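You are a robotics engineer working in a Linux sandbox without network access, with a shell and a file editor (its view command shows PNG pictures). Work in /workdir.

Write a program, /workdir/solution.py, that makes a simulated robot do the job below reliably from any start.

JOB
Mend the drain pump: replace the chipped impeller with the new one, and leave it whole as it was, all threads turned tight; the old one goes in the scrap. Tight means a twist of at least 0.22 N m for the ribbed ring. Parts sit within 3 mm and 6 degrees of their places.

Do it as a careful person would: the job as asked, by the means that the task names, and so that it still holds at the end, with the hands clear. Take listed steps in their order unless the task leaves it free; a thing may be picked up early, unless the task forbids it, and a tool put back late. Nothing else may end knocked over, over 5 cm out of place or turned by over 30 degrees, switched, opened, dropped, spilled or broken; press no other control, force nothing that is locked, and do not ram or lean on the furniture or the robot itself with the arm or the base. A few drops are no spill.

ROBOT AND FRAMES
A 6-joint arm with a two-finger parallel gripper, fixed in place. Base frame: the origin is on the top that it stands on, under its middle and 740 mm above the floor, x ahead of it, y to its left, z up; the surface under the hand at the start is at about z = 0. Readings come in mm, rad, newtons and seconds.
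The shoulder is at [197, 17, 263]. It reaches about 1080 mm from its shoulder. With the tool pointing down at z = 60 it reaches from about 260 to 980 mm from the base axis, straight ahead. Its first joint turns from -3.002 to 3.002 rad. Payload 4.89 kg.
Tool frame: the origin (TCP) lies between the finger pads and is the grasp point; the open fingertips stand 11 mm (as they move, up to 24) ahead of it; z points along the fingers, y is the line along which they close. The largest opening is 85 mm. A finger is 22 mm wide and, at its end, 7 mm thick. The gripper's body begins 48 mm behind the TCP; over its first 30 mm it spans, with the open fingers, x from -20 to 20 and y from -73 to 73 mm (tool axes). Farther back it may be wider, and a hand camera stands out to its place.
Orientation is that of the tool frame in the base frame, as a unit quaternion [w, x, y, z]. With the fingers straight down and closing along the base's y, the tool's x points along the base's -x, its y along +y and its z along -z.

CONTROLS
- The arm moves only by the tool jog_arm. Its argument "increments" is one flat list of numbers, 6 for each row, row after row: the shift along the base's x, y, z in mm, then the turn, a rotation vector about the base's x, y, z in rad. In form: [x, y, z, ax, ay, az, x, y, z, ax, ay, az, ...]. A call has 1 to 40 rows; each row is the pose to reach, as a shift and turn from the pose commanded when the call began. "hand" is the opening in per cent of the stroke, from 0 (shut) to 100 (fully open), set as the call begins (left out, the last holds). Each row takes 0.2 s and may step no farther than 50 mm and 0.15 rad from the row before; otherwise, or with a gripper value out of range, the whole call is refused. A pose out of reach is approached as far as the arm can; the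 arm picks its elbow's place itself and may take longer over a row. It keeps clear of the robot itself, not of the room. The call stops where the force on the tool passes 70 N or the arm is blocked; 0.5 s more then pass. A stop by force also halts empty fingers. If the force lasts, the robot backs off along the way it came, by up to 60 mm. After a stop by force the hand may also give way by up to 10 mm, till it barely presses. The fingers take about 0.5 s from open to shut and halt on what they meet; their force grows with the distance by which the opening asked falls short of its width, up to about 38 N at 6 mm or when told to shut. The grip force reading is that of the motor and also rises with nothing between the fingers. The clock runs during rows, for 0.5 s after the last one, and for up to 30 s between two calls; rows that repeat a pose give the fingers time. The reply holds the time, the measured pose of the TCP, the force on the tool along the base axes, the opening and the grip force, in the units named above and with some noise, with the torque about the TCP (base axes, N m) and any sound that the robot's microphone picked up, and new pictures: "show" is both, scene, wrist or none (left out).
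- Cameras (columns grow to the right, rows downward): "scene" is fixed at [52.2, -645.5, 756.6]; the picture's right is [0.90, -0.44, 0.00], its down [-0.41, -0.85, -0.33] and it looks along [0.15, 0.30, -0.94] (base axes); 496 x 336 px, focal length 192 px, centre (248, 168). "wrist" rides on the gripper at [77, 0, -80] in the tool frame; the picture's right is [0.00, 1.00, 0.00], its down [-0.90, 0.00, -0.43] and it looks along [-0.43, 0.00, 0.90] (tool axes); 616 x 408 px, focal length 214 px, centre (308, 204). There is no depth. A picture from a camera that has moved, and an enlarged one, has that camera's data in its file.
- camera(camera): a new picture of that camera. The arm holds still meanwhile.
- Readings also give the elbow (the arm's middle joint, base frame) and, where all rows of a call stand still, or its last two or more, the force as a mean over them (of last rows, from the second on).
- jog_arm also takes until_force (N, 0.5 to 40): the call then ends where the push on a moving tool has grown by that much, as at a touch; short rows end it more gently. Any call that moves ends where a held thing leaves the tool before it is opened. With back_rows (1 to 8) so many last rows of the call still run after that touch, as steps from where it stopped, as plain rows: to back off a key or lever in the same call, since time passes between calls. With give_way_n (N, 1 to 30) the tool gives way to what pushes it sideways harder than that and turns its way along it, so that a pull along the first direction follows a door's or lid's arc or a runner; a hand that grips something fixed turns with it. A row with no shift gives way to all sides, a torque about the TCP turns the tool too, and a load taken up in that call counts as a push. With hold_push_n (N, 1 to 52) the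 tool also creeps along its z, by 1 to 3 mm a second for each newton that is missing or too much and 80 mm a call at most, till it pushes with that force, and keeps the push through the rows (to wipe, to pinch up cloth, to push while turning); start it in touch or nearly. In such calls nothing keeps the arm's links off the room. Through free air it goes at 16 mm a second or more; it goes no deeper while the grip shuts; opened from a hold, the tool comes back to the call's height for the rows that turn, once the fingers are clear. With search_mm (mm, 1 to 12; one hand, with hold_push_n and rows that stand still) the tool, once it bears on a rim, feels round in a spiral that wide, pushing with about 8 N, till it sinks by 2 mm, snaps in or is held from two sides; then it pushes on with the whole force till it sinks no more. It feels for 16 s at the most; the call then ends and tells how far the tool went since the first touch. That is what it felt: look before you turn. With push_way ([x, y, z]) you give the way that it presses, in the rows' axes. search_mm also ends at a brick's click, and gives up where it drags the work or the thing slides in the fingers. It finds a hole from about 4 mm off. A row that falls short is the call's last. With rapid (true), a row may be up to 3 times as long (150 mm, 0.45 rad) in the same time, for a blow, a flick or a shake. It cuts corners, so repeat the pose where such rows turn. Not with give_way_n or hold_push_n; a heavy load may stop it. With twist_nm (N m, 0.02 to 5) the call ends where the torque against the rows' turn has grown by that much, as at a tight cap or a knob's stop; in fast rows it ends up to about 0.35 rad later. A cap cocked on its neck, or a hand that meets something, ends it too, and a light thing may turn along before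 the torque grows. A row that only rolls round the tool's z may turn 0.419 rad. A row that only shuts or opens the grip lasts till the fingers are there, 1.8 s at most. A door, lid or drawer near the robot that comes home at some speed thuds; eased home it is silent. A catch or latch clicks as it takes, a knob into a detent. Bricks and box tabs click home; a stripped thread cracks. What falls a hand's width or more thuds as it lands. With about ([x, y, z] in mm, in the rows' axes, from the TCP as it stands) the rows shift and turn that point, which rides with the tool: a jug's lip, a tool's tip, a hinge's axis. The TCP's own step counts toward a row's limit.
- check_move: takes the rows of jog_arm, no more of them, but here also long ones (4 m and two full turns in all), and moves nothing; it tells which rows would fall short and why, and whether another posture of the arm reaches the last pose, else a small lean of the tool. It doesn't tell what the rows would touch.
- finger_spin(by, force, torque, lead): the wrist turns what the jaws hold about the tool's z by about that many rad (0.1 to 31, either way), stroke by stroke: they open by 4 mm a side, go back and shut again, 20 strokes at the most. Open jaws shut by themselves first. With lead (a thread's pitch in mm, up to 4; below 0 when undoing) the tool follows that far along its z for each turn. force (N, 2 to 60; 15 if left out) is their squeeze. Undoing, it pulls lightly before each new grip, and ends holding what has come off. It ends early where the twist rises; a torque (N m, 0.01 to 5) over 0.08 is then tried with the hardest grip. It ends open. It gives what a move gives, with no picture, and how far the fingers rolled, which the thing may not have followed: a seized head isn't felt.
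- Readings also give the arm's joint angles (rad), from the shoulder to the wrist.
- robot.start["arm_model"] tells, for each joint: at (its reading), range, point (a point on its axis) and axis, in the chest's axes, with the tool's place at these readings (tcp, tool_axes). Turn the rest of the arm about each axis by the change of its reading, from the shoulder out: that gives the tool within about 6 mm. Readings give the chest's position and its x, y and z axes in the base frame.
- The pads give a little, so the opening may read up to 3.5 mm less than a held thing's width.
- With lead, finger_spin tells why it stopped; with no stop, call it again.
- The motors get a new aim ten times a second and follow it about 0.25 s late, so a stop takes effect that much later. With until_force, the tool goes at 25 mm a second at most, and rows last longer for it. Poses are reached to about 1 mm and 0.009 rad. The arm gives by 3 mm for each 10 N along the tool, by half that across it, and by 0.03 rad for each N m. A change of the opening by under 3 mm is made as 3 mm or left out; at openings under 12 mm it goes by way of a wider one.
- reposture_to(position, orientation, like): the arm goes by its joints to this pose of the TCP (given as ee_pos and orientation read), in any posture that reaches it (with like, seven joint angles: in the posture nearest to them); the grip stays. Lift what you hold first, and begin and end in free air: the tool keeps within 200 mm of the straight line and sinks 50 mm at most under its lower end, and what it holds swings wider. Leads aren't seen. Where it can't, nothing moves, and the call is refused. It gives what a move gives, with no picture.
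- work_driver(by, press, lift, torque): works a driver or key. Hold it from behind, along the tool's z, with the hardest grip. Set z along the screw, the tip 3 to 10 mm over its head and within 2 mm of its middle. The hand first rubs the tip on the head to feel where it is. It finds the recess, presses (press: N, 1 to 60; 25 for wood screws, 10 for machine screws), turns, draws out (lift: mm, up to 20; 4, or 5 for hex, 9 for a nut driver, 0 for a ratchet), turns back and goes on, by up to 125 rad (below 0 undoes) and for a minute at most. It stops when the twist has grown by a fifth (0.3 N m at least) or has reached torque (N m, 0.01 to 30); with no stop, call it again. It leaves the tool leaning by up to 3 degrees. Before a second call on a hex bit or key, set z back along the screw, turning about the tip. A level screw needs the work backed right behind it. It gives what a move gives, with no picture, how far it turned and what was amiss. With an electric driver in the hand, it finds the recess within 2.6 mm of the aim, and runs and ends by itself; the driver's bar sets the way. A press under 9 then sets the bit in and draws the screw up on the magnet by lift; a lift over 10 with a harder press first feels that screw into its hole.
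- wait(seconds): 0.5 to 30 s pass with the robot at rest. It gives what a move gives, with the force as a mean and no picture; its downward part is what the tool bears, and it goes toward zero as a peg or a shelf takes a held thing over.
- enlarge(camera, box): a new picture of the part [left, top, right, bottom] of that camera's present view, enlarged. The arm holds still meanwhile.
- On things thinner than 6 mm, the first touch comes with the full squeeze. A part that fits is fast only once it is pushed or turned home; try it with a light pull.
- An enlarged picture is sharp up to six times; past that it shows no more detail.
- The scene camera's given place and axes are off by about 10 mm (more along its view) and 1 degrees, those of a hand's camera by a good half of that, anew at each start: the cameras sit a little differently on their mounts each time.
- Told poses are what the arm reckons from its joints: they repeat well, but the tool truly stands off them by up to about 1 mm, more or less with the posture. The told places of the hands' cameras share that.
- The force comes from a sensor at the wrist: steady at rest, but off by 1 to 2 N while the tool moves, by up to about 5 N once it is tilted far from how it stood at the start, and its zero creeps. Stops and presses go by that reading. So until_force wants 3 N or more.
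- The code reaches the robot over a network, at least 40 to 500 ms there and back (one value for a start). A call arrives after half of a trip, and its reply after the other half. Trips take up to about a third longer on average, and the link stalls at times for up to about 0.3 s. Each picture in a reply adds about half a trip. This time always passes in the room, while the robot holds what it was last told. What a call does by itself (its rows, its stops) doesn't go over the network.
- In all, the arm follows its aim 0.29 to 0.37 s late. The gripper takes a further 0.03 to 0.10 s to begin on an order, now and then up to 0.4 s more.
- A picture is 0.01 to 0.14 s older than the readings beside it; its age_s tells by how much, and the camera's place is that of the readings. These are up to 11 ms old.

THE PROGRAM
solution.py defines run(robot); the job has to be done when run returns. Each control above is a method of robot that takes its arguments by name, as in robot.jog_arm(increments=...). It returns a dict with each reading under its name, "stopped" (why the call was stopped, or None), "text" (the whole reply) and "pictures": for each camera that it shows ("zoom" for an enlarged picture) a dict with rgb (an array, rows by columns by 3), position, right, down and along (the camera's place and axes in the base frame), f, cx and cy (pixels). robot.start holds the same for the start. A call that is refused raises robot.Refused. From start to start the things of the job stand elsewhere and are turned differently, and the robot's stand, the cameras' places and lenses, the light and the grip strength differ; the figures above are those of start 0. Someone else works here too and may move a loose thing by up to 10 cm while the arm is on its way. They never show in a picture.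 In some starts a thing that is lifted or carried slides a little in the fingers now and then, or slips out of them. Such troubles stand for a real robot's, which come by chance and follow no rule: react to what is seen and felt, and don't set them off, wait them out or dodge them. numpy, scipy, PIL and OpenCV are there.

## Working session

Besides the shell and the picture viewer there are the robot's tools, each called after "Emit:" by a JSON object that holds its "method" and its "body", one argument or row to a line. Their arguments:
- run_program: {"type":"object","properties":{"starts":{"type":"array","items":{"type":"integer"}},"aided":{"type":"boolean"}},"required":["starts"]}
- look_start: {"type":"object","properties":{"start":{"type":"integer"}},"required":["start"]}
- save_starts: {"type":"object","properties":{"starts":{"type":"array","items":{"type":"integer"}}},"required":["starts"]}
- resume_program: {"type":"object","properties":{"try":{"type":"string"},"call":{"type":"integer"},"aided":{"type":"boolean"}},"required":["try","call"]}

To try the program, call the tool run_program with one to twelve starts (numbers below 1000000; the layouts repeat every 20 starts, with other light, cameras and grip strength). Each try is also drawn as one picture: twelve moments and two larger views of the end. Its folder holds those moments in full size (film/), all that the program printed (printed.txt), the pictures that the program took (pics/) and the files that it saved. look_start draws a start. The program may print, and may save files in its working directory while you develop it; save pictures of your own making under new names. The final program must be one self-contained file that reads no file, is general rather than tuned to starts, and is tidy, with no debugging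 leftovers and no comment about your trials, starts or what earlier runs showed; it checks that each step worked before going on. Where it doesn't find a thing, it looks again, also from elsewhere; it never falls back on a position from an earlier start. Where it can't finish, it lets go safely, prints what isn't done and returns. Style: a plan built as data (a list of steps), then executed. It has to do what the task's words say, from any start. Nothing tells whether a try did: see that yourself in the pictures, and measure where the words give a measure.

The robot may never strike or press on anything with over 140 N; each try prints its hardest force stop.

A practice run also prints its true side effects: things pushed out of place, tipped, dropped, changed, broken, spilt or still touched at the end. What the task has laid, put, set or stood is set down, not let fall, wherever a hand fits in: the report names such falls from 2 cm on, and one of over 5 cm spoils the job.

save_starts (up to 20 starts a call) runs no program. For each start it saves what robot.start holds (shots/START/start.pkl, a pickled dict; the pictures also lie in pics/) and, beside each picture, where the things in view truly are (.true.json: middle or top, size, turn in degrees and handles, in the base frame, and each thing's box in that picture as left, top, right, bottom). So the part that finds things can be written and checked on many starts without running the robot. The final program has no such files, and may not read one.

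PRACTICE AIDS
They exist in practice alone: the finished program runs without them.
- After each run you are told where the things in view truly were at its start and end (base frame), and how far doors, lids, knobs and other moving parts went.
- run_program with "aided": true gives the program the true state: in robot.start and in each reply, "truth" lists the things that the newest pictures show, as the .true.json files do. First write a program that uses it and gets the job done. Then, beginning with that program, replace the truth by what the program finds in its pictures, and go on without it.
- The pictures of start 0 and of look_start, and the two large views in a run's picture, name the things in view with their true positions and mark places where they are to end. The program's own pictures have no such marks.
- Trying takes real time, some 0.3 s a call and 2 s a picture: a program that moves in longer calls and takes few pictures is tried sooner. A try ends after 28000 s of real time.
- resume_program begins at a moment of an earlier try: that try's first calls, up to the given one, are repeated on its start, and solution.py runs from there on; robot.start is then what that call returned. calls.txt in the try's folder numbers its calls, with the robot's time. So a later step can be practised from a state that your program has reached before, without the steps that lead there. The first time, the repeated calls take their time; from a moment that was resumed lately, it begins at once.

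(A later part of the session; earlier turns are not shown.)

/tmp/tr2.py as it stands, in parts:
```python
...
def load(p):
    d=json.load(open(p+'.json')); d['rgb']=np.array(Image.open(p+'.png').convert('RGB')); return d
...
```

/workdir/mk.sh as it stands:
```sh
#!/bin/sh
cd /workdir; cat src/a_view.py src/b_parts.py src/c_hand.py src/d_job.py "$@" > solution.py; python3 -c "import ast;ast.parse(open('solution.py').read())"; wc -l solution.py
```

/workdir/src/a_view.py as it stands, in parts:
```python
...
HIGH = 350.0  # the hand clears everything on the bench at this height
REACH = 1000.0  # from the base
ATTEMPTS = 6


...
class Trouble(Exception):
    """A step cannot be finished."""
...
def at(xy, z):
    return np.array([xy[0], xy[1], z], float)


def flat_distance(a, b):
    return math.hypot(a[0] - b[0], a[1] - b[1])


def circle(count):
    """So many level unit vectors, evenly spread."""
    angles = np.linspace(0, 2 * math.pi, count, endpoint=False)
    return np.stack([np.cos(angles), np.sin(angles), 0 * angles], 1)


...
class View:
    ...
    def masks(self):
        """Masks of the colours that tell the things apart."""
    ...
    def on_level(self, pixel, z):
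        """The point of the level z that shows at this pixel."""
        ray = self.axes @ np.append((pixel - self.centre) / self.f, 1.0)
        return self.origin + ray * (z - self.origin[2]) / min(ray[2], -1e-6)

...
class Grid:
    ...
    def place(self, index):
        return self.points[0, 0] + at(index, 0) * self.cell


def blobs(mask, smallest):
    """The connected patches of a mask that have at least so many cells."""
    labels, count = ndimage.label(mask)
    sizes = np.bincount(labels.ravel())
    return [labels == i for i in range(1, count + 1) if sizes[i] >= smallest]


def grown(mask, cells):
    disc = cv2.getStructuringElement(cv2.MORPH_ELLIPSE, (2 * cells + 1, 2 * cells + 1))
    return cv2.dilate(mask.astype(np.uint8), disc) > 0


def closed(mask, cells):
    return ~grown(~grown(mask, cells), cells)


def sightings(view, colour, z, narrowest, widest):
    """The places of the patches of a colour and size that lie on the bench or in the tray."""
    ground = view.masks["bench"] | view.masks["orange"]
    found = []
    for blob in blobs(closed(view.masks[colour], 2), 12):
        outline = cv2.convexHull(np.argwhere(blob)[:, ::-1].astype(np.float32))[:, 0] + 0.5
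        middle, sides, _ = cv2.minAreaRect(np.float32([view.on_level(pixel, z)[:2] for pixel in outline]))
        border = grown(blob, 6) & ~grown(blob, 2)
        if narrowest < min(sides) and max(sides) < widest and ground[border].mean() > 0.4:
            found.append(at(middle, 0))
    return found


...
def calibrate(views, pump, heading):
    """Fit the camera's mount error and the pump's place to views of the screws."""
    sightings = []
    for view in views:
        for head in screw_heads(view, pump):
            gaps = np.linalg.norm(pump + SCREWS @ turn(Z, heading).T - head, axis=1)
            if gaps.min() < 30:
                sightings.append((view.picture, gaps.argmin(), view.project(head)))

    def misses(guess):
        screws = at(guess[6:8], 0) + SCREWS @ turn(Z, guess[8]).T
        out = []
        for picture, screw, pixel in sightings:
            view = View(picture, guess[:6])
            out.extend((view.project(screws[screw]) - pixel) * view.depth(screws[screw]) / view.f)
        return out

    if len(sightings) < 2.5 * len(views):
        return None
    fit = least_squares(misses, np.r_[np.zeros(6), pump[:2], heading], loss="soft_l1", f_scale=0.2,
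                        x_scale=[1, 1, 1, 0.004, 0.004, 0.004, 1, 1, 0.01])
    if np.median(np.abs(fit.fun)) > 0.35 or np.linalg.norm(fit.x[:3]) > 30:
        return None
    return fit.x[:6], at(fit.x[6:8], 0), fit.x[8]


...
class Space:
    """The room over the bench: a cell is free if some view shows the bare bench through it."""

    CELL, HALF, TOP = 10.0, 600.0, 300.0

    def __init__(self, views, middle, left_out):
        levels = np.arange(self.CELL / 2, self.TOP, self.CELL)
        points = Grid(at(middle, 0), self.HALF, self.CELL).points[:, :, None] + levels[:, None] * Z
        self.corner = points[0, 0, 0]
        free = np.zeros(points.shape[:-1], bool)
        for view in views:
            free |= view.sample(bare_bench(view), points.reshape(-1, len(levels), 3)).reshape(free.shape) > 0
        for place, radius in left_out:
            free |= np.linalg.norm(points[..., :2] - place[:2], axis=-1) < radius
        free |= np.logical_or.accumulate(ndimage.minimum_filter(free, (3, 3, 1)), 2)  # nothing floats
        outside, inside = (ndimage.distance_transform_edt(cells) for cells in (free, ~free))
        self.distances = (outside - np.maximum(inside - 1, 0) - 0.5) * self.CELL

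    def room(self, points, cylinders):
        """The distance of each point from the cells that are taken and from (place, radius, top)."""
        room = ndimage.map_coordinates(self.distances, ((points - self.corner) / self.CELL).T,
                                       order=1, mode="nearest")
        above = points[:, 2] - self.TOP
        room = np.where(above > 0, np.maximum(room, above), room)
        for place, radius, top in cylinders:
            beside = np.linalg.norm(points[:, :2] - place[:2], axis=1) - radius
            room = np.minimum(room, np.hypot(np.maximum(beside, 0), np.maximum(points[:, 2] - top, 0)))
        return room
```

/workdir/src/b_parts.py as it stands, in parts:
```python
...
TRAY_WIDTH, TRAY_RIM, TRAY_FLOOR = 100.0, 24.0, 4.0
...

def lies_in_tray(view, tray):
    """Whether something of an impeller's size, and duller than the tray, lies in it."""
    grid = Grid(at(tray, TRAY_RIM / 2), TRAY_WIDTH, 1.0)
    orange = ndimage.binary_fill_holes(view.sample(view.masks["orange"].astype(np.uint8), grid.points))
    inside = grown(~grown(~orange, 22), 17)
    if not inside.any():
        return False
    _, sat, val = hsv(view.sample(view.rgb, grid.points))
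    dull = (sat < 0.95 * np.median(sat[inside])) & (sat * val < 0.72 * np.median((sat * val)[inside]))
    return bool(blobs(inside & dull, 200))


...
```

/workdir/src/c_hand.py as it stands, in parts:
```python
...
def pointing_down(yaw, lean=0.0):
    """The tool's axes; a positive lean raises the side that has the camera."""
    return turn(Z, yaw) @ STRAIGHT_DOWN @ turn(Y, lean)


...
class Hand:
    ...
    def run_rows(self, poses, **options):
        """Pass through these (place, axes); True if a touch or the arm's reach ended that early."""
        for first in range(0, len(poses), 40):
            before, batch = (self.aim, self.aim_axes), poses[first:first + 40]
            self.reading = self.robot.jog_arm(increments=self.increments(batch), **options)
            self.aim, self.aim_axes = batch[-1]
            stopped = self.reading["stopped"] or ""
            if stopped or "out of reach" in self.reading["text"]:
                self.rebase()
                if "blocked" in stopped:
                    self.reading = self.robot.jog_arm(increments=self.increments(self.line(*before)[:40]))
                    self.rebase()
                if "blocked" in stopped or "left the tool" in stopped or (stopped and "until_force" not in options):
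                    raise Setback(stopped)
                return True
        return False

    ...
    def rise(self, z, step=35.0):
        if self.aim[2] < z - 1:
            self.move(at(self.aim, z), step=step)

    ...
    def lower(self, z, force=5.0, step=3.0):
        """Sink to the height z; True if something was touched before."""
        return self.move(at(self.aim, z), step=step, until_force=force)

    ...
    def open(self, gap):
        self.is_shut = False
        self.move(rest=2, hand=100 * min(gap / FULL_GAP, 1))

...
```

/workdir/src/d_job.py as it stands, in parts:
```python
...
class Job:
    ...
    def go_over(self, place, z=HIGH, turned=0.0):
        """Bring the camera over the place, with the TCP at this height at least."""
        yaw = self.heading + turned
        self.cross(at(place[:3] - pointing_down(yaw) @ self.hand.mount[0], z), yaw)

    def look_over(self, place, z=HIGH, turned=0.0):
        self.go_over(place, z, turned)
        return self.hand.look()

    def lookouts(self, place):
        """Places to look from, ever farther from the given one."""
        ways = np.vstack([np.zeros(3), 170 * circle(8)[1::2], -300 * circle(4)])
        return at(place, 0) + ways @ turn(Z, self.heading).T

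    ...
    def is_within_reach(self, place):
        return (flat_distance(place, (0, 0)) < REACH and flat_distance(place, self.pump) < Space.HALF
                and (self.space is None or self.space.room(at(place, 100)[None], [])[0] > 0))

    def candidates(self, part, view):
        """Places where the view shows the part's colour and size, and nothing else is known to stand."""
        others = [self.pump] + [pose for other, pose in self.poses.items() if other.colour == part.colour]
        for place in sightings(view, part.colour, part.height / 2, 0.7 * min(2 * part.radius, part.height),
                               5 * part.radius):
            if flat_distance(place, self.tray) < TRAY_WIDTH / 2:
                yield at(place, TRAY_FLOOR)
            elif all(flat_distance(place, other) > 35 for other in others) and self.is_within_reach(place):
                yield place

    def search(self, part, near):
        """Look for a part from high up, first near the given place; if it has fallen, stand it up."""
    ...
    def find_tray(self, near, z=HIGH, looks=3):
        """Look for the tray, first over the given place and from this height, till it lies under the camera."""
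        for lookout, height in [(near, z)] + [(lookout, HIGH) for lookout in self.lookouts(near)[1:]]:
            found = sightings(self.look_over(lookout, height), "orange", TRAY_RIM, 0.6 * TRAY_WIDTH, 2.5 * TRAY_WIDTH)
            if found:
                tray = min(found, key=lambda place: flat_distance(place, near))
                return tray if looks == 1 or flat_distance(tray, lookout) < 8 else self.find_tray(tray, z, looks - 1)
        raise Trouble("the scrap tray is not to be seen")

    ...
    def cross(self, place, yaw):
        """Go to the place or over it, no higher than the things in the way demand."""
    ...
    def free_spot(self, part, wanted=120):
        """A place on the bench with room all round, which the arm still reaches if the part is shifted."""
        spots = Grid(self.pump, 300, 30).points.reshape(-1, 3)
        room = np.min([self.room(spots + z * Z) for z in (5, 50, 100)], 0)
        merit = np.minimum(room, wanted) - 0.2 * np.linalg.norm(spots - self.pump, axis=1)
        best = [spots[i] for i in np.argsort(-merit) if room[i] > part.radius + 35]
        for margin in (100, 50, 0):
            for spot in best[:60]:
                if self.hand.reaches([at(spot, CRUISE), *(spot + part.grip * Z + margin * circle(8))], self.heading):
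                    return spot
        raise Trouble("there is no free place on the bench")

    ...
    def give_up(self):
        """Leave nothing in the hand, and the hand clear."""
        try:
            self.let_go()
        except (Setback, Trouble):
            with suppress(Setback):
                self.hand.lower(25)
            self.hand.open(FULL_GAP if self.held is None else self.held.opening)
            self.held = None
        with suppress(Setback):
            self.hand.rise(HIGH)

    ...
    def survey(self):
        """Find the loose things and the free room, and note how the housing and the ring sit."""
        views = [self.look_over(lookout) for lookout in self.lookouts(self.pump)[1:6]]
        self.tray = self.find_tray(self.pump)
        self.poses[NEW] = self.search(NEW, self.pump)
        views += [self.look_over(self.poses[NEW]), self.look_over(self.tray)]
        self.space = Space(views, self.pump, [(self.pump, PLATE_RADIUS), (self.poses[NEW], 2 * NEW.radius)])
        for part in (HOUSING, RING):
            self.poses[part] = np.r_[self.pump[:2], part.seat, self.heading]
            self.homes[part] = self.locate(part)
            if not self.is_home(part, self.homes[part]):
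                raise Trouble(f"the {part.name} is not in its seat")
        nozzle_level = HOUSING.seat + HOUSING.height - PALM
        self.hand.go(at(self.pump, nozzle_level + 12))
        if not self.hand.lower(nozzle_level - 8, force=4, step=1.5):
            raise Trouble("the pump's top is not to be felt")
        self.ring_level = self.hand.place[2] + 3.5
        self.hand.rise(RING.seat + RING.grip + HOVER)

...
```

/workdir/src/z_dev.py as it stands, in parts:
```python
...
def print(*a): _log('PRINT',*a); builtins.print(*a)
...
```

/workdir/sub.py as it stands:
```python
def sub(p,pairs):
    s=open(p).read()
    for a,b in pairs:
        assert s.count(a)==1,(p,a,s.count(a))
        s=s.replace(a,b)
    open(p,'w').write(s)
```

```bash
cd /workdir && python3 - <<'E'
import pickle,numpy as np
r=pickle.load(open('/tmp/tr2.pkl','rb'))
A=np.array([x[1:10] for x in r],float); true=A[:,1]<130
np.set_printoptions(precision=2,suppress=True,linewidth=200)
for g,s,n in [(0.4,0,60),(0.65,0.85,45),(0.65,0.8,45),(0.4,0.85,45),(0.7,0.85,50)]:
    k=(A[:,4]>g)&(A[:,5]>s)&(A[:,2]>n); print(g,s,n,'true',(k&true).sum(),'of',true.sum(),'false',(k&~true).sum(),'false near',(k&~true&(A[:,6]<1100)).sum())
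print('true with poor ground or solidity')
for x in r:
    if x[2]<130 and x[3]>45 and (x[5]<0.75 or x[6]<0.9): print(x[0],np.array(x[1:10]),np.round(x[10]))
E
```

```text
0.4 0 60 true 701 of 758 false 148 false near 2
0.65 0.85 45 true 719 of 758 false 1 false near 0
0.65 0.8 45 true 719 of 758 false 1 false near 0
0.4 0.85 45 true 722 of 758 false 140 false near 0
0.7 0.85 50 true 710 of 758 false 0 false near 0
true with poor ground or solidity
runs/030_start128/pics/041_wrist [430.9    3.8  120.14 147.61   0.73   0.91 822.64  35.2    0.61] [ 314. -760.]
runs/032_start141/pics/000_wrist [408.2   11.99 114.59 146.1    0.65   0.93 847.01  36.32   0.55] [ 347. -773.]
runs/032_start141/pics/041_wrist [430.6   46.99  60.3  119.48   0.57   0.93 884.95  36.01   0.53] [ 327. -822.]
runs/032_start144/pics/039_wrist [430.3    7.86 116.99 151.07   0.75   0.68 807.42  33.81   0.53] [ 348. -728.]
runs/039_start142/pics/039_wrist [430.8    7.07 118.79 143.25   0.72   0.91 863.78  34.83   0.58] [ 209. -838.]
runs/039_start156/pics/040_wrist [430.5   12.19 114.21 140.69   0.73   0.79 872.26  35.56   0.55] [ 234. -840.]
runs/039_start157/pics/042_wrist [430.6   13.95 115.77 148.75   0.66   0.93 890.13  33.73   0.61] [ 292. -841.]
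runs/039_start158/pics/031_wrist [431.1   33.08  80.27 181.06   0.74   0.94 792.12  32.84   0.84] [ 279. -741.]
runs/040_start128/pics/042_wrist [431.4    4.75 120.46 149.4    0.74   0.91 823.1   35.21   0.61] [ 315. -760.]
runs/040_start128/pics/288_wrist [430.8   15.62 133.76 143.95   0.98   0.89 812.51  32.59   0.7 ] [ 296. -757.]
runs/040_start128/pics/290_wrist [430.6   15.25 134.49 144.2    0.97   0.88 813.22  32.84   0.69] [ 297. -757.]
runs/040_start128/pics/293_wrist [430.2   15.03 133.25 143.75   0.97   0.89 813.3   32.55   0.72] [ 297. -757.]
runs/040_start135/pics/211_wrist [431.1    3.7  109.74 155.13   0.7    0.96 834.68  35.6    0.63] [ 107. -828.]
runs/040_start136/pics/042_wrist [430.7   37.22  72.35 112.91   0.58   0.96 890.3   33.7    0.57] [ 216. -864.]
runs/040_start138/pics/030_wrist [431.1   30.68  73.05 175.06   0.71   0.92 794.04  32.76   0.82] [ 276. -744.]
runs/040_start138/pics/050_wrist [431.1   32.09  70.51 173.47   0.7    0.91 795.5   32.77   0.81] [ 278. -745.]
runs/041_start161/pics/043_wrist [431.1   10.29 118.46 150.23   0.79   0.73 864.93  35.46   0.56] [ 363. -785.]
runs/041_start162/pics/042_wrist [431.    10.69 115.89 142.29   0.72   0.95 848.02  34.3    0.6 ] [ 201. -824.]
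```

```bash
cd /workdir && python3 - <<'E'
import pickle,numpy as np,re
r=pickle.load(open('/tmp/tr2.pkl','rb')); T=pickle.load(open('/tmp/T.pkl','rb'))
A=np.array([x[1:10] for x in r],float); true=A[:,1]<130
dp=np.array([np.linalg.norm(np.array(x[10])-T[int(re.search(r'start(\d+)',x[0]).group(1))%20]['pump housing']['centre'][:2]) for x in r])
k=(A[:,4]>0.4)&(A[:,5]>0.6)&(A[:,2]>45)&(A[:,3]>100)&(A[:,3]<200)
print('true',(k&true).sum(),'of',true.sum(),'false',(k&~true).sum(),'min pump dist of false',dp[k&~true].min(),'min base',A[k&~true,6].min())
E
cat sub.py
```

```text
true 724 of 758 false 21 min pump dist of false 767.0092566879691 min base 1240.6236044314064
def sub(p,pairs):
    s=open(p).read()
    for a,b in pairs:
        assert s.count(a)==1,(p,a,s.count(a))
        s=s.replace(a,b)
    open(p,'w').write(s)
```

```bash
cd /workdir && cp -r src bak/src_v3 && python3 - <<'E'
from sub import sub
sub('src/a_view.py',[('''def sightings(view, colour, z, narrowest, widest):
    """The places of the patches of a colour and size that lie on the bench or in the tray."""
    ground = view.masks["bench"] | view.masks["orange"]
    found = []
    for blob in blobs(closed(view.masks[colour], 2), 12):
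        outline = cv2.convexHull(np.argwhere(blob)[:, ::-1].astype(np.float32))[:, 0] + 0.5
        middle, sides, _ = cv2.minAreaRect(np.float32([view.on_level(pixel, z)[:2] for pixel in outline]))
        border = grown(blob, 6) & ~grown(blob, 2)
        if narrowest < min(sides) and max(sides) < widest and ground[border].mean() > 0.4:
            found.append(at(middle, 0))
    return found
''','''def patches(view, colour, z):
    """(place, width, length, how full its outline is) of each patch of a colour on the bench or in the tray."""
    ground = view.masks["bench"] | view.masks["orange"]
    for blob in blobs(closed(view.masks[colour], 2), 12):
        border = grown(blob, 6) & ~grown(blob, 2)
        if ground[border].sum() > 0.4 * border.sum():
            outline = cv2.convexHull(np.argwhere(blob)[:, ::-1].astype(np.float32))[:, 0] + 0.5
            middle, sides, _ = cv2.minAreaRect(np.float32([view.on_level(pixel, z)[:2] for pixel in outline]))
            fullness = view.masks[colour][blob].sum() / max(cv2.contourArea(outline), 1)
            yield at(middle, 0), *sorted(sides), fullness
'''),
("REACH = 1000.0  # from the base\n","REACH = 1000.0  # from the base\nEASY_REACH = (330.0, 930.0)\n"),
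('''    sightings = []
    for view in views:
        for head''','''    sightings = []
    for view in views:
        for head'''),
])
sub('src/b_parts.py',[('''def lies_in_tray(view, tray):''','''def part_sightings(view, part):
    """The places where the view shows something of the part's colour and size."""
    return [place for place, width, length, _ in patches(view, part.colour, part.height / 2)
            if width > 0.7 * min(2 * part.radius, part.height) and length < 5 * part.radius]


def tray_sightings(view):
    """The places where the view shows the tray, or a good part of it."""
    return [place for place, width, length, fullness in patches(view, "orange", TRAY_RIM)
            if width > 0.45 * TRAY_WIDTH and TRAY_WIDTH < length < 2 * TRAY_WIDTH and fullness > 0.6]


def lies_in_tray(view, tray):''')])
sub('src/d_job.py',[('''        for place in sightings(view, part.colour, part.height / 2, 0.7 * min(2 * part.radius, part.height),
                               5 * part.radius):
''','''        for place in part_sightings(view, part):
'''),
('''            found = sightings(self.look_over(lookout, height), "orange", TRAY_RIM, 0.6 * TRAY_WIDTH, 2.5 * TRAY_WIDTH)
''','''            found = [place for place in tray_sightings(self.look_over(lookout, height))
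                     if flat_distance(place, self.pump) < Space.HALF]
'''),
('''        merit = np.minimum(room, wanted) - 0.2 * np.linalg.norm(spots - self.pump, axis=1)
''','''        out = np.linalg.norm(spots, axis=1)
        leeway = np.min([room, out - EASY_REACH[0], EASY_REACH[1] - out], 0)
        merit = np.minimum(leeway, wanted) - 0.2 * np.linalg.norm(spots - self.pump, axis=1)
'''),
("for spot in best[:60]:","for spot in best[:30]:"),
])
E
grep -n "sightings(" src/*.py | grep -v "def " ; ./mk.sh src/y_drop.py src/z_dev.py
```

```text
src/aided.py:27:        pump=max(sum([pump_sightings(View(p)) for p in robot.start['pictures'].values()],[]),key=lambda x:x[0])[1]
src/d_job.py:69:        for place in part_sightings(view, part):
src/d_job.py:128:            found = [place for place in tray_sightings(self.look_over(lookout, height))
src/d_job.py:452:        seen = sorted((sighting for view in self.first_views for sighting in pump_sightings(view)),
src/d_job.py:456:            seen = pump_sightings(self.look_over(lookout))
1398 solution.py
```

Emit:
{"method": "run_program", "body": {
  "starts": [135,139,161,162]
}}

```text
start 135: the program ran to its end; ended at 540 s after 302 calls; force stops 0; side effects: dp worn was dropped, not set down; picture: runs/042_start135/film.png
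truly, at the start (base frame, mm): new impeller middle [143.0, -657.0, 12.0], turned 141.0 degrees; pump housing middle [255.0, -600.0, 111.0], turned -90.0 degrees; ribbed ring middle [255.0, -600.0, 76.0], turned -90.0 degrees; scrap top [104.0, -826.0, 4.0], turned -146.0 degrees; drain pump leaflet middle [475.0, -578.0, 133.0], turned -106.0 degrees
truly, at the end (base frame, mm): pump housing middle [254.0, -600.0, 111.0], turned -90.0 degrees; ribbed ring middle [255.0, -600.0, 76.0], turned -132.0 degrees; chipped impeller middle [142.0, -820.0, 16.0], turned -71.0 degrees; scrap top [104.0, -826.0, 4.0], turned -146.0 degrees; drain pump leaflet middle [475.0, -578.0, 133.0], turned -106.0 degrees; scrap tray middle [104.0, -826.0, 13.0], turned -146.0 degrees
Setback: DROP ring at [175.0, -468.0, 190.0]
Setback: DROP chipped impeller at [104.0, -825.0, 170.0]
Setback: DROP new impeller at [254.0, -600.0, 121.0]
Setback: DROP housing at [282.0, -358.0, 166.0]
The pump is mended.

start 139: the program ran to its end; ended at 229 s after 103 calls; force stops 5, the hardest at 122 N; side effects: none; picture: runs/042_start139/film.png
truly, at the start (base frame, mm): new impeller middle [292.0, -641.0, 12.0], turned 18.0 degrees; pump housing middle [205.0, -500.0, 111.0], turned -90.0 degrees; ribbed ring middle [205.0, -500.0, 76.0], turned -90.0 degrees; scrap top [150.0, -706.0, 4.0], turned 84.0 degrees; scrap tray middle [150.0, -706.0, 13.0], turned 84.0 degrees; drain pump leaflet middle [515.0, -612.0, 133.0], turned -105.0 degrees
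truly, at the end (base frame, mm): new impeller middle [292.0, -641.0, 12.0], turned 18.0 degrees; pump housing middle [205.0, -500.0, 111.0], turned -90.0 degrees; ribbed ring middle [621.0, -170.0, 10.0], turned 16.0 degrees; scrap top [150.0, -706.0, 4.0], turned 84.0 degrees
Setback: DROP ring at [281.0, -425.0, 190.0]
Setback: stopped in row 13: the force on the tool passed its limit at 91 N (the readings are from after the stop); the commanded pose is now the measured one
Setback: stopped in row 13: the force on the tool passed its limit at 92 N (the readings are from after the stop); the commanded pose is now the measured one
Setback: stopped in row 13: the force on the tool passed its limit at 122 N (the readings are from after the stop); the commanded pose is now the measured one
Setback: stopped in row 13: the force on the tool passed its limit at 87 N (the readings are from after the stop); the commanded pose is now the measured one
Setback: stopped in row 13: the force on the tool passed its limit at 95 N (the readings are from after the stop); the commanded pose is now the measured one
Could not unscrew the ring and put it aside: 6 attempts failed
Not done: unscrew the ring and put it aside; lift the housing off and put it aside; move the chipped impeller from the pump to the scrap; push the new impeller on; put the housing back; put the ring back; turn the ring tight; take the hand away

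start 161: the program ran to its end; ended at 837 s after 397 calls; force stops 0; side effects: dp worn was dropped, not set down; picture: runs/042_start161/film.png
truly, at the start (base frame, mm): new impeller middle [198.0, -656.0, 12.0], turned 72.0 degrees; pump housing middle [305.0, -550.0, 111.0], turned -90.0 degrees; ribbed ring middle [305.0, -550.0, 76.0], turned -90.0 degrees; scrap top [353.0, -783.0, 4.0], turned -91.0 degrees; drain pump leaflet middle [580.0, -674.0, 133.0], turned -103.0 degrees
truly, at the end (base frame, mm): pump housing middle [305.0, -550.0, 111.0], turned -90.0 degrees; ribbed ring middle [305.0, -550.0, 76.0], turned -150.0 degrees; chipped impeller middle [383.0, -695.0, 12.0], turned -90.0 degrees; scrap top [353.0, -783.0, 4.0], turned -91.0 degrees; drain pump leaflet middle [580.0, -674.0, 133.0], turned -103.0 degrees; scrap tray middle [353.0, -783.0, 13.0], turned -91.0 degrees
Setback: DROP ring at [185.0, -429.0, 90.0]
Setback: DROP chipped impeller at [431.0, -782.0, 310.0]
Could not move the chipped impeller from the pump to the scrap: the chipped impeller is not to be seen
Setback: the new impeller has been moved
Setback: DROP new impeller at [306.0, -549.0, 151.0]
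Setback: DROP new impeller at [307.0, -550.0, 120.0]
Setback: stopped in row 3: the held thing left the tool; the commanded pose is now the measured one
Setback: DROP housing at [396.0, -399.0, 108.0]
Not done: move the chipped impeller from the pump to the scrap

start 162: the program ran to its end; ended at 678 s after 358 calls; force stops 0; side effects: dp worn was dropped, not set down; picture: runs/042_start162/film.png
truly, at the start (base frame, mm): new impeller middle [96.0, -674.0, 12.0], turned -58.0 degrees; pump housing middle [205.0, -550.0, 111.0], turned -90.0 degrees; ribbed ring middle [205.0, -550.0, 76.0], turned -90.0 degrees; scrap top [209.0, -831.0, 4.0], turned -121.0 degrees; scrap tray middle [209.0, -831.0, 13.0], turned -121.0 degrees
truly, at the end (base frame, mm): pump housing middle [205.0, -550.0, 111.0], turned -90.0 degrees; ribbed ring middle [205.0, -550.0, 76.0], turned -161.0 degrees; chipped impeller middle [224.0, -866.0, 15.0], turned 175.0 degrees; scrap top [209.0, -832.0, 4.0], turned -121.0 degrees; drain pump leaflet middle [503.0, -517.0, 133.0], turned -75.0 degrees; scrap tray middle [209.0, -832.0, 13.0], turned -121.0 degrees
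Setback: DROP ring at [236.0, -400.0, 90.0]
Setback: DROP housing at [295.0, -670.0, 101.0]
Setback: DROP chipped impeller at [242.0, -674.0, 160.0]
Setback: DROP ring at [217.0, -488.0, 188.0]
The pump is mended.
```

```bash
cd /workdir && sed -n 18,50p runs/042_start139/dev.txt | cut -c1-200; sed -n 80,95p runs/042_start139/calls.txt | cut -c1-260; grep -n "chipped\|find_tray\|scrapped" runs/042_start161/dev.txt | cut -c1-170 | head -50
```

```text
 128  spin () (-4.20,1.00) ->  | tcp [205.7, -499.8, 102.6] yaw 1.04 gap 71.8 Fz -0.5 Tz -0.01
 152  spin () (-4.20,1.00) ->  | tcp [205.7, -499.6, 101.5] yaw 1.04 gap 71.8 Fz 0.1 Tz 0.0
 174  spin () (-4.20,1.00) -> it has come off its thread and is still held | tcp [205.9, -500.4, 106.0] yaw 1.05 gap 57.7 Fz -0.3 Tz 0.01
 180 take (ring)  -> -1.05 | tcp [205.9, -499.9, 183.2] yaw 1.05 gap 57.7 Fz -0.8 Tz 0.0
 187 set_down ([326.09, -380.09, 0.0],-1.05) RAISES Setback('DROP ring at [281.0, -425.0, 190.0]')
 187 PRINT Setback: DROP ring at [281.0, -425.0, 190.0]
 189 let_go ()  -> None
 192     match mouth 0.65 4 ring score 0.47 colour 0.88 [621.88, -169.34, 0.0, 0.0] NONE
 196   examine (ring,[621.86, -167.29, 0.0]) RAISES Setback('stopped in row 13: the force on the tool passed its limit at 91 N (the readings are from after the stop); the commanded pose is now the mea
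 196  search (ring,[281.4, -425.4, 239.8]) RAISES Setback('stopped in row 13: the force on the tool passed its limit at 91 N (the readings are from after the stop); the commanded pose is now the measu
 196 locate (ring) RAISES Setback('stopped in row 13: the force on the tool passed its limit at 91 N (the readings are from after the stop); the commanded pose is now the measu
 196 PRINT Setback: stopped in row 13: the force on the tool passed its limit at 91 N (the readings are from after the stop); the commanded pose is now the measured one
 196 let_go ()  -> None
 199     match mouth 0.63 5 ring score 0.48 colour 0.88 [621.5, -169.13, 0.0, 0.0] NONE
 203   examine (ring,[623.77, -169.07, 0.0]) RAISES Setback('stopped in row 13: the force on the tool passed its limit at 92 N (the readings are from after the stop); the commanded pose is now the mea
 203  search (ring,[281.4, -425.4, 239.8]) RAISES Setback('stopped in row 13: the force on the tool passed its limit at 92 N (the readings are from after the stop); the commanded pose is now the measu
 203 locate (ring) RAISES Setback('stopped in row 13: the force on the tool passed its limit at 92 N (the readings are from after the stop); the commanded pose is now the measu
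 203 PRINT Setback: stopped in row 13: the force on the tool passed its limit at 92 N (the readings are from after the stop); the commanded pose is now the measured one
 203 let_go ()  -> None
 207     match mouth 0.67 6 ring score 0.48 colour 0.87 [620.9, -169.39, 0.0, 0.0] NONE
 211   examine (ring,[621.79, -168.79, 0.0]) RAISES Setback('stopped in row 13: the force on the tool passed its limit at 122 N (the readings are from after the stop); the commanded pose is now the me
 211  search (ring,[281.4, -425.4, 239.8]) RAISES Setback('stopped in row 13: the force on the tool passed its limit at 122 N (the readings are from after the stop); the commanded pose is now the meas
 211 locate (ring) RAISES Setback('stopped in row 13: the force on the tool passed its limit at 122 N (the readings are from after the stop); the commanded pose is now the meas
 211 PRINT Setback: stopped in row 13: the force on the tool passed its limit at 122 N (the readings are from after the stop); the commanded pose is now the measured one
 211 let_go ()  -> None
 216     match mouth 0.59 7 ring score 0.46 colour 0.90 [621.64, -168.92, 0.0, 0.0] NONE
 220   examine (ring,[623.08, -168.02, 0.0]) RAISES Setback('stopped in row 13: the force on the tool passed its limit at 87 N (the readings are from after the stop); the commanded pose is now the mea
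 220  search (ring,[281.4, -425.4, 239.8]) RAISES Setback('stopped in row 13: the force on the tool passed its limit at 87 N (the readings are from after the stop); the commanded pose is now the measu
 220 locate (ring) RAISES Setback('stopped in row 13: the force on the tool passed its limit at 87 N (the readings are from after the stop); the commanded pose is now the measu
 220 PRINT Setback: stopped in row 13: the force on the tool passed its limit at 87 N (the readings are from after the stop); the commanded pose is now the measured one
 220 let_go ()  -> None
 224     match mouth 0.63 8 ring score 0.47 colour 0.88 [621.18, -169.14, 0.0, 0.0] NONE
 228   examine (ring,[623.43, -168.18, 0.0]) RAISES Setback('stopped in row 13: the force on the tool passed its limit at 95 N (the readings are from after the stop); the commanded pose is now the mea
80 192.2 s jog_arm
81 192.4 s camera
82 192.7 s enlarge
83 196.2 s jog_arm
84 199.2 s jog_arm
85 199.4 s camera
86 199.7 s enlarge
87 203.2 s jog_arm
88 204.2 s jog_arm
89 207.3 s jog_arm
90 207.5 s camera
91 207.8 s enlarge
92 211.3 s jog_arm
93 212.4 s jog_arm
94 215.5 s jog_arm
95 215.7 s camera
4:  63  find_tray ([354.25, -779.76, 0.0],350.00,2)  -> [354.42, -782.29, 0.0]
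5:  63 find_tray ([305.45, -549.37, 0.0])  -> [354.42, -782.29, 0.0]
38: 257 ===== scrap (chipped impeller)
39: 267    match 9 chipped impeller score 0.60 colour 0.99 [305.64, -549.71, 83.63, -0.01] 
40: 267 locate (chipped impeller)  -> [305.64, -549.71, 83.63, -0.01]
41: 278  grasp (chipped impeller)  -> None | tcp [305.5, -549.9, 122.0] yaw -0.01 gap 14.1 Fz 0.8 Tz 0.01
42: 284 take (chipped impeller)  -> -0.00 | tcp [305.7, -549.6, 156.0] yaw -0.01 gap 14.1 Fz 0.6 Tz -0.01
43: 295 find_tray ([354.42, -782.29, 0.0],140.00) RAISES Setback('DROP chipped impeller at [431.0, -782.0, 310.0]')
44: 295 PRINT Setback: DROP chipped impeller at [431.0, -782.0, 310.0]
46: 301   find_tray ([354.34, -769.53, 0.0],350.00,2)  -> [354.76, -769.73, 0.0]
47: 301  find_tray ([354.42, -782.29, 0.0])  -> [354.76, -769.73, 0.0]
49: 301 is_scrapped ()  -> False
50: 318      outline 0 chipped impeller overlap 0.00 [300.6, -499.3, 262.48] tilt 18 towards 123
51: 318   examine (chipped impeller,[305.45, -549.37, 0.0])  -> None
52: 329     match 10 chipped impeller score 0.23 colour 0.08 [177.69, -439.5, 0.0, 0.2] NONE
53: 349      outline 1 chipped impeller overlap 0.12 [181.88, -417.17, 2.32] tilt 85 towards 0
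54: 349   examine (chipped impeller,[187.48, -438.46, 0.0])  -> None
55: 360     match 11 chipped impeller score 0.19 colour 0.43 [209.43, -470.88, 0.0, -0.6] NONE
56: 364     match 12 chipped impeller score 0.19 colour 0.24 [199.63, -454.5, 0.0, 0.33] NONE
57: 367     match 13 chipped impeller score 0.21 colour 0.14 [196.41, -452.86, 0.0, 0.34] NONE
58: 382  search (chipped impeller,[429.9, -780.8, 340.6]) RAISES Trouble('the chipped impeller is not to be seen')
59: 382 locate (chipped impeller) RAISES Trouble('the chipped impeller is not to be seen')
60: 382 PRINT Could not move the chipped impeller from the pump to the scrap: the chipped impeller is not to be seen
162: 837 PRINT Not done: move the chipped impeller from the pump to the scrap
```

View /workdir/runs/042_start139/film.png

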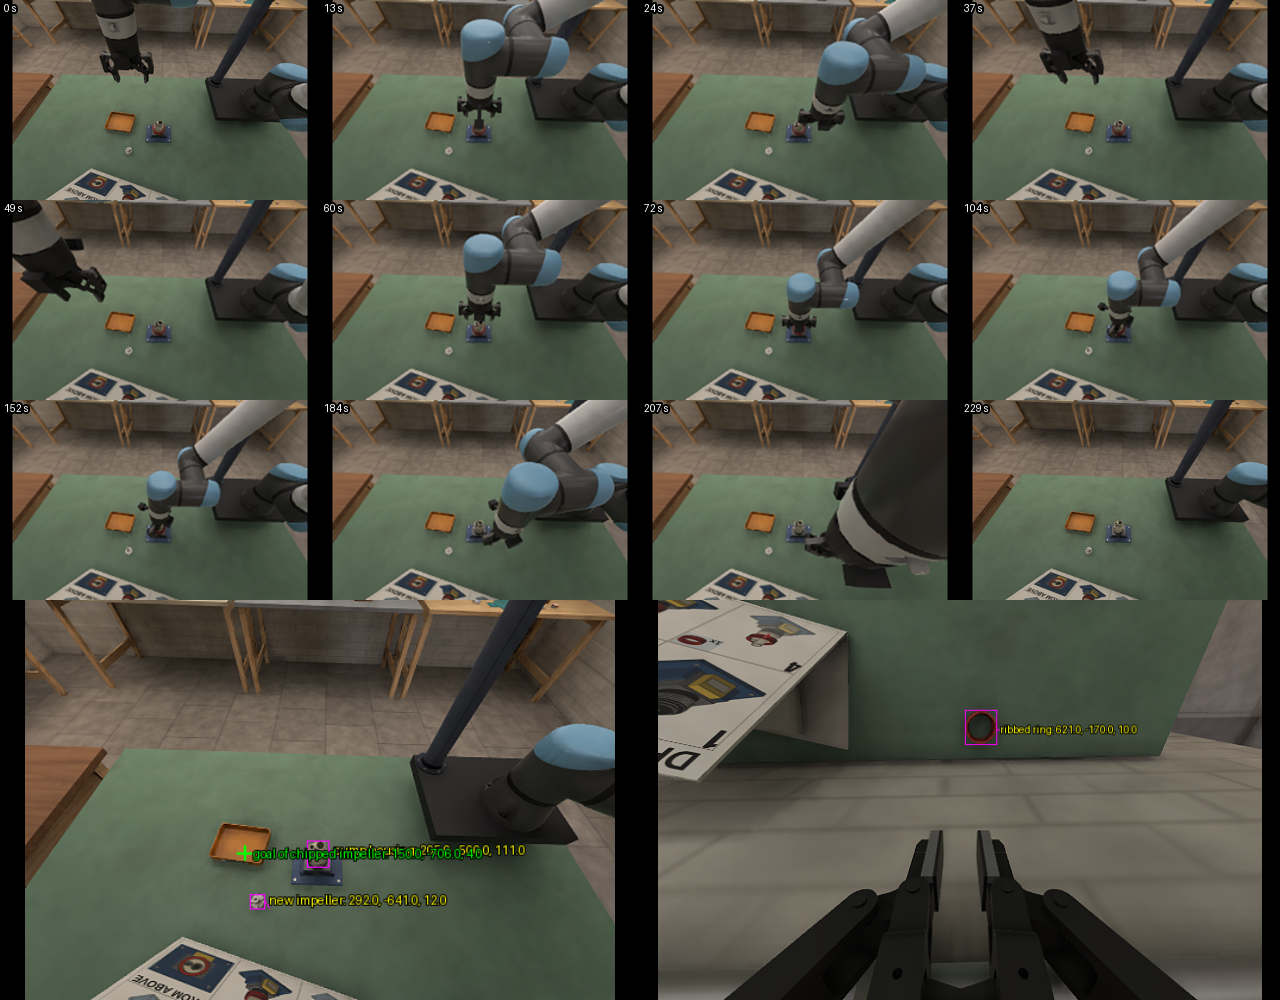

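```bash
cd /workdir && cat > /tmp/hull.py <<'E'
import pickle,glob,re,numpy as np,cv2
from scipy import ndimage
from PIL import Image
T=pickle.load(open('/tmp/T.pkl','rb')); ims=[]
for f in sorted(glob.glob('runs/03[9]*/log.pkl')+glob.glob('runs/04*/log.pkl')):
    st=int(re.search(r'start(\d+)',f).group(1)); L=pickle.load(open(f,'rb'))
    if L['space'] is None: continue
    c,d=L['space']; free=d[:,:,0]>0
    lab,n=ndimage.label(free); big=lab==lab[60,60]
    pts=np.float32(np.argwhere(big)*10+c[:2]); h=cv2.convexHull(pts)
    ins=lambda p: cv2.pointPolygonTest(h,(float(p[0]),float(p[1])),True)
    t=T[st%20]; tr=np.array(t['scrap']['top']); ne=np.array(t['new impeller']['centre'])
    print(f[5:18],'xmax %.0f xmin %.0f ymin %.0f ymax %.0f'%(pts[:,0].max(),pts[:,0].min(),pts[:,1].min(),pts[:,1].max()),'tray %.0f %.0f new %.0f %.0f'%(ins(tr),ins(tr+[77,0,0]),ins(ne),ins(ne+[77,0,0])))
    im=np.dstack([free*120+big*100]*3).astype(np.uint8); im=cv2.resize(im,None,fx=2,fy=2,interpolation=0)
    cv2.polylines(im,[np.int32((h[:,0]-c[:2])[:,::-1]/5)],True,(255,0,0)); cv2.putText(im,f[5:8]+' '+str(st),(3,235),0,0.5,(255,255,0)); ims.append(im)
ims+= [ims[0]*0]*(-len(ims)%6)
Image.fromarray(np.vstack([np.hstack(ims[i:i+6]) for i in range(0,len(ims),6)])).save('/tmp/s.png')
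E
python3 /tmp/hull.py
```

```text
039_start142/ xmax 725 xmin -205 ymin -1150 ymax 50 tray 319 319 new 301 378
039_start150/ xmax 795 xmin -115 ymin -1050 ymax 150 tray 260 260 new 267 344
039_start151/ xmax 875 xmin -105 ymin -1101 ymax 99 tray 247 247 new 408 332
039_start152/ xmax 775 xmin -105 ymin -1150 ymax 50 tray 366 381 new 310 387
039_start153/ xmax 905 xmin -125 ymin -1100 ymax 100 tray 315 360 new 490 414
039_start154/ xmax 746 xmin -154 ymin -1051 ymax 149 tray 333 333 new 441 377
039_start155/ xmax 735 xmin -155 ymin -1200 ymax -0 tray 259 336 new 298 375
039_start156/ xmax 805 xmin -215 ymin -1201 ymax -1 tray 359 359 new 318 395
039_start157/ xmax 735 xmin -155 ymin -1099 ymax 101 tray 255 255 new 264 341
039_start158/ xmax 735 xmin -155 ymin -1101 ymax 99 tray 360 360 new 283 360
039_start159/ xmax 685 xmin -205 ymin -1100 ymax 100 tray 355 394 new 389 312
040_start123/ xmax 725 xmin -155 ymin -1099 ymax 101 tray 274 351 new 304 381
040_start128/ xmax 775 xmin -105 ymin -1101 ymax 99 tray 339 339 new 343 420
040_start131/ xmax 775 xmin -105 ymin -1100 ymax 100 tray 246 246 new 349 272
040_start134/ xmax 724 xmin -156 ymin -1050 ymax 150 tray 332 332 new 437 360
040_start135/ xmax 724 xmin -156 ymin -1199 ymax 1 tray 260 337 new 299 376
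040_start136/ xmax 675 xmin -205 ymin -1200 ymax -0 tray 358 352 new 308 385
040_start137/ xmax 725 xmin -155 ymin -1101 ymax 99 tray 257 257 new 264 341
040_start138/ xmax 736 xmin -154 ymin -1100 ymax 100 tray 359 359 new 282 359
041_start134/ xmax 724 xmin -156 ymin -1050 ymax 150 tray 332 332 new 437 360
041_start135/ xmax 724 xmin -156 ymin -1199 ymax 1 tray 260 337 new 299 376
041_start139/ xmax 676 xmin -204 ymin -1100 ymax 100 tray 354 394 new 384 307
041_start160/ xmax 726 xmin -154 ymin -1201 ymax -1 tray 315 363 new 376 354
041_start161/ xmax 775 xmin -105 ymin -1149 ymax 51 tray 366 324 new 303 380
041_start162/ xmax 686 xmin -214 ymin -1149 ymax 51 tray 318 318 new 304 381
042_start135/ xmax 724 xmin -156 ymin -1199 ymax 1 tray 260 337 new 299 376
042_start139/ xmax 676 xmin -204 ymin -1100 ymax 100 tray 354 394 new 384 307
042_start161/ xmax 775 xmin -105 ymin -1149 ymax 51 tray 366 318 new 303 380
042_start162/ xmax 676 xmin -204 ymin -1149 ymax 51 tray 318 318 new 300 377
```

View /tmp/s.png

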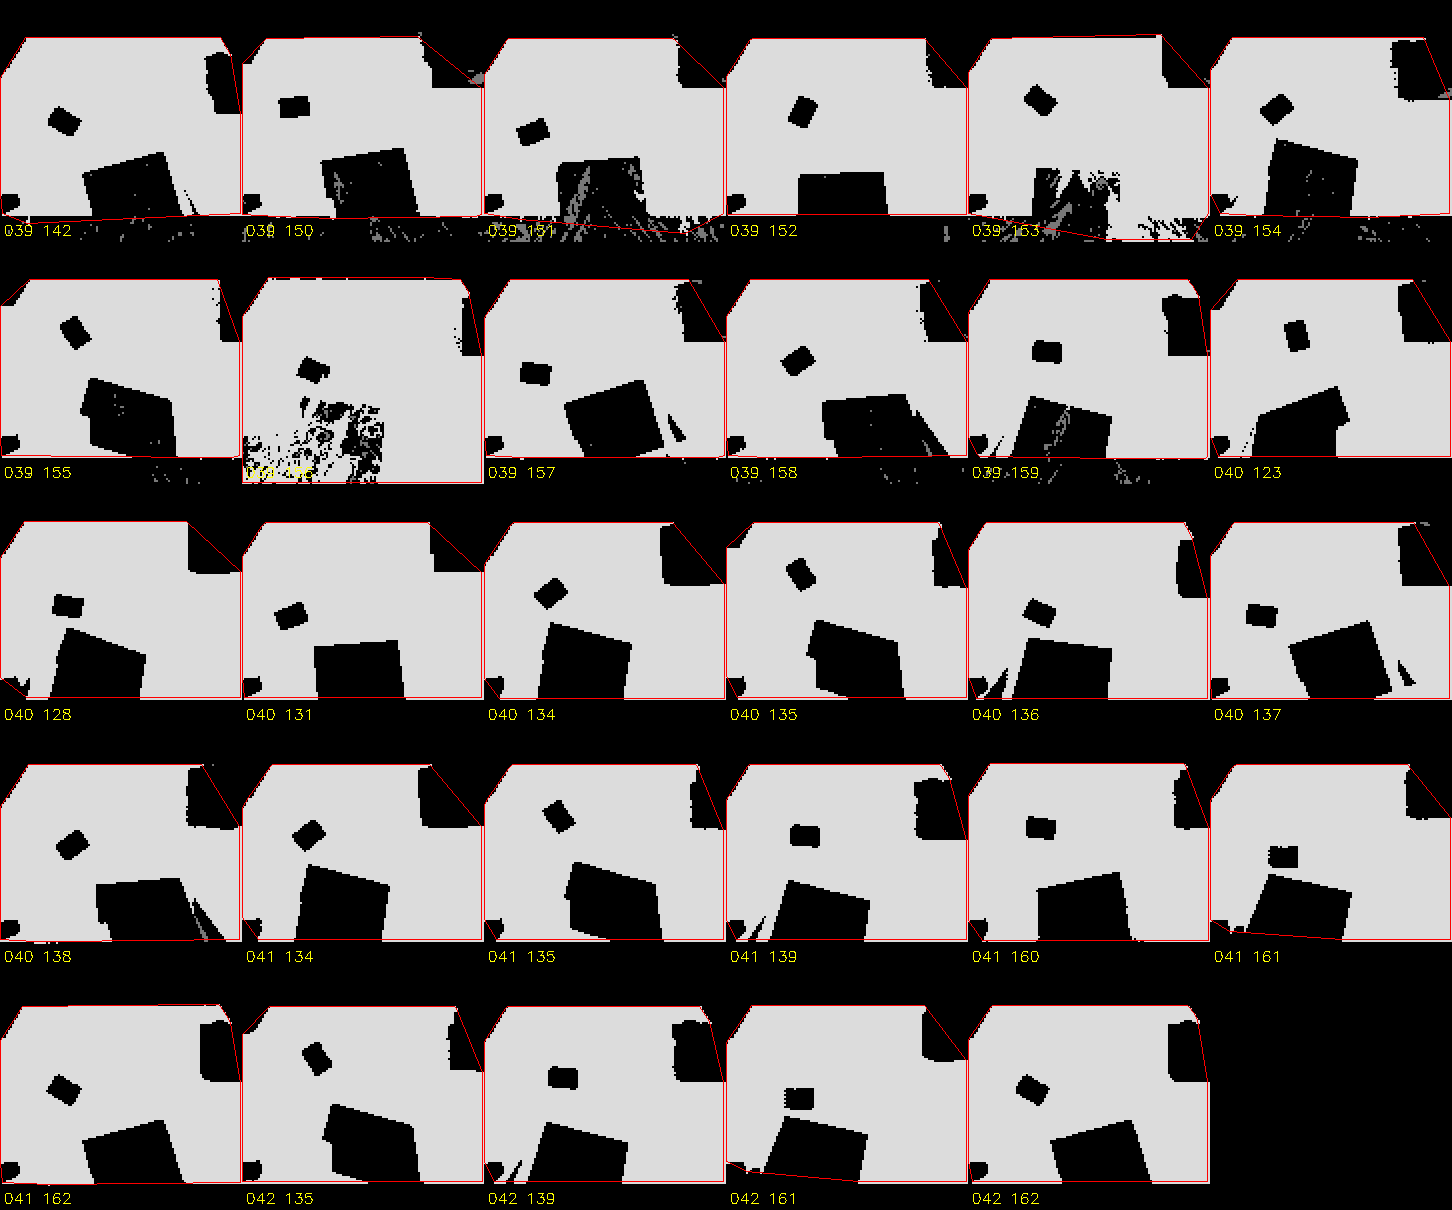

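```bash
cd /workdir && python3 - <<'E'
from sub import sub
sub('src/a_view.py',[
("CELL, HALF, TOP = 10.0, 600.0, 300.0","CELL, HALF, TOP = 10.0, 700.0, 300.0"),
("EASY_REACH = (330.0, 930.0)\n","EASY_REACH = (330.0, 930.0)\nWALL_GAP = 120.0  # kept from the bench's edges, where walls may stand\n"),
('''        self.distances = (outside - np.maximum(inside - 1, 0) - 0.5) * self.CELL
''','''        self.distances = (outside - np.maximum(inside - 1, 0) - 0.5) * self.CELL
        bench = max(blobs(free[:, :, 0], 1), key=np.sum)
        self.edge = cv2.convexHull(np.float32(points[bench][:, 0, :2]))

    def inset(self, place):
        """How far the place lies inside the bench's edge."""
        return cv2.pointPolygonTest(self.edge, (float(place[0]), float(place[1])), True)
'''),
])
sub('src/c_hand.py',[
('''                if "blocked" in stopped or "left the tool" in stopped or (stopped and "until_force" not in options):
''','''                if "passed its limit" in stopped:
                    raise Trouble("the hand has knocked against something")
                if "blocked" in stopped or "left the tool" in stopped or (stopped and "until_force" not in options):
'''),
])
sub('src/d_job.py',[
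('''        """Bring the camera over the place, with the TCP at this height at least."""
        yaw = self.heading + turned
        self.cross(at(place[:3] - pointing_down(yaw) @ self.hand.mount[0], z), yaw)
''','''        """Bring the camera over the place, as far as walls allow, with the TCP at this height at least."""
        yaw = self.heading + turned
        way = np.linspace(place[:3] - pointing_down(yaw) @ self.hand.mount[0], self.pump_or(place), 40)
'''),
] if False else [
('''        """Bring the camera over the place, with the TCP at this height at least."""
        yaw = self.heading + turned
        self.cross(at(place[:3] - pointing_down(yaw) @ self.hand.mount[0], z), yaw)
''','''        """Bring the camera over the place, as far as walls allow, with the TCP at this height at least."""
        yaw = self.heading + turned
        goal = place[:3] - pointing_down(yaw) @ self.hand.mount[0]
        if self.space is not None:
            goal = next((stop for stop in np.linspace(goal, self.pump, 50) if self.space.inset(stop) > WALL_GAP), goal)
        self.cross(at(goal, z), yaw)
'''),
("ways = np.vstack([np.zeros(3), 170 * circle(8)[1::2], -300 * circle(4)])","ways = np.vstack([np.zeros(3), 170 * circle(8)[1::2], -300 * X, -300 * Y, 300 * Y])"),
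('''        return (flat_distance(place, (0, 0)) < REACH and flat_distance(place, self.pump) < Space.HALF
                and (self.space is None or self.space.room(at(place, 100)[None], [])[0] > 0))
''','''        if flat_distance(place, (0, 0)) > REACH:
            return False
        return self.space is None or self.space.inset(place) > WALL_GAP and self.space.room(at(place, 100)[None])[0] > 0
'''),
("if flat_distance(place, self.pump) < Space.HALF]","if flat_distance(place, (0, 0)) < REACH + TRAY_WIDTH]"),
('''        views = [self.look_over(lookout) for lookout in self.lookouts(self.pump)[1:6]]
''','''        views = [self.look_over(self.pump, turned=-math.pi)]
        views += [self.look_over(lookout) for lookout in self.lookouts(self.pump)[1:6]]
'''),
('''        with suppress(Setback):
                self.hand.lower(25)''','''        with suppress(Setback, Trouble):
                self.hand.lower(25)'''),
('''        with suppress(Setback):
            self.hand.rise(HIGH)''','''        with suppress(Setback, Trouble):
            self.hand.rise(HIGH)'''),
])
sub('src/a_view.py',[("def room(self, points, cylinders):","def room(self, points, cylinders=()):")])
E
grep -n "suppress" src/*.py; grep -rhn "passed its limit" runs/*/printed.txt | head -3; grep -l "passed its limit" runs/*/printed.txt
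```

```text
src/a_view.py:7:from contextlib import suppress
src/c_hand.py:100:            with suppress(self.robot.Refused):
src/d_job.py:357:            with suppress(Setback, Trouble):
src/d_job.py:361:        with suppress(Setback, Trouble):
7:Setback: stopped in row 2: the force on the tool passed its limit at 70 N (the readings are from after the stop); the commanded pose is now the measured one
2:Setback: stopped in row 13: the force on the tool passed its limit at 91 N (the readings are from after the stop); the commanded pose is now the measured one
3:Setback: stopped in row 13: the force on the tool passed its limit at 92 N (the readings are from after the stop); the commanded pose is now the measured one
runs/027_start115/printed.txt
runs/042_start139/printed.txt
```

```bash
cd /workdir && grep -B8 -A6 "passed its limit" runs/027_start115/dev.txt | cut -c1-190 | head -40; cat runs/027_start115/printed.txt | cut -c1-150
```

```text
 324 let_go ()  -> None
 329  find_tray ([105.15, -825.21, 0.0])  -> [105.19, -825.04, 0.0]
 329    tray sat 0.61 inside 12329 [0, 14, 59, 139, 894]
 329 is_scrapped ()  -> False
 330     match 13 chipped impeller score 0.20 colour 0.72 [338.58, -678.96, 0.0, 0.44] NONE
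 341      outline 3 chipped impeller overlap 0.88 [334.17, -683.81, 10.45] tilt 111 towards -80
 341   examine (chipped impeller,[336.27, -682.73, 0.0])  -> ([334.17, -683.81, 10.45],[0.16, -0.92, -0.36])
 341    roomiest (chipped impeller,52,..)  -> ([334.42, -685.3, 27.85],-1.40,0.44)
 355   stand_up (chipped impeller,[334.17, -683.81, 10.45],[0.16, -0.92, -0.36]) RAISES Setback('stopped in row 2: the force on the tool passed its limit at 70 N (the readings are from after
 355  search (chipped impeller,[104.8, -826.0, 245.1]) RAISES Setback('stopped in row 2: the force on the tool passed its limit at 70 N (the readings are from after the stop); the commanded 
 355 locate (chipped impeller) RAISES Setback('stopped in row 2: the force on the tool passed its limit at 70 N (the readings are from after the stop); the commanded pose is now the measur
 355 PRINT Setback: stopped in row 2: the force on the tool passed its limit at 70 N (the readings are from after the stop); the commanded pose is now the measured one
 357 let_go ()  -> None
 362  find_tray ([105.19, -825.04, 0.0])  -> [105.44, -825.28, 0.0]
 362    tray sat 0.60 inside 12334 [0, 14, 71, 147, 937]
 362 is_scrapped ()  -> False
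 374      outline 4 chipped impeller overlap 0.00 [228.24, -591.95, 162.98] tilt 91 towards -179
 374   examine (chipped impeller,[255.27, -599.02, 0.0])  -> None
Setback: DROP ring at [177.0, -468.0, 195.0]
Setback: DROP housing at [285.0, -360.0, 195.0]
Setback: DROP chipped impeller at [104.0, -827.0, 195.0]
Setback: the fingers missed the fallen chipped impeller
Setback: the fingers missed the fallen chipped impeller
Setback: the fingers missed the fallen chipped impeller
Setback: stopped in row 2: the force on the tool passed its limit at 70 N (the readings are from after the stop); the commanded pose is now the measur
Could not pull the chipped impeller off and put it in the scrap: the chipped impeller is not to be seen
Not done: pull the chipped impeller off and put it in the scrap; push the new impeller on; put the housing back; put the ring back; turn the ring tigh
```

```bash
cd /workdir && python3 - <<'E'
from sub import sub
sub('src/c_hand.py',[('''if "passed its limit" in stopped:''','''if "passed its limit" in stopped and "hand" not in options:''')])
E
./mk.sh src/y_drop.py src/z_dev.py; awk 'length>120{print FILENAME": "FNR": "length}' src/[a-d]_*.py
```

```text
1412 solution.py
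```

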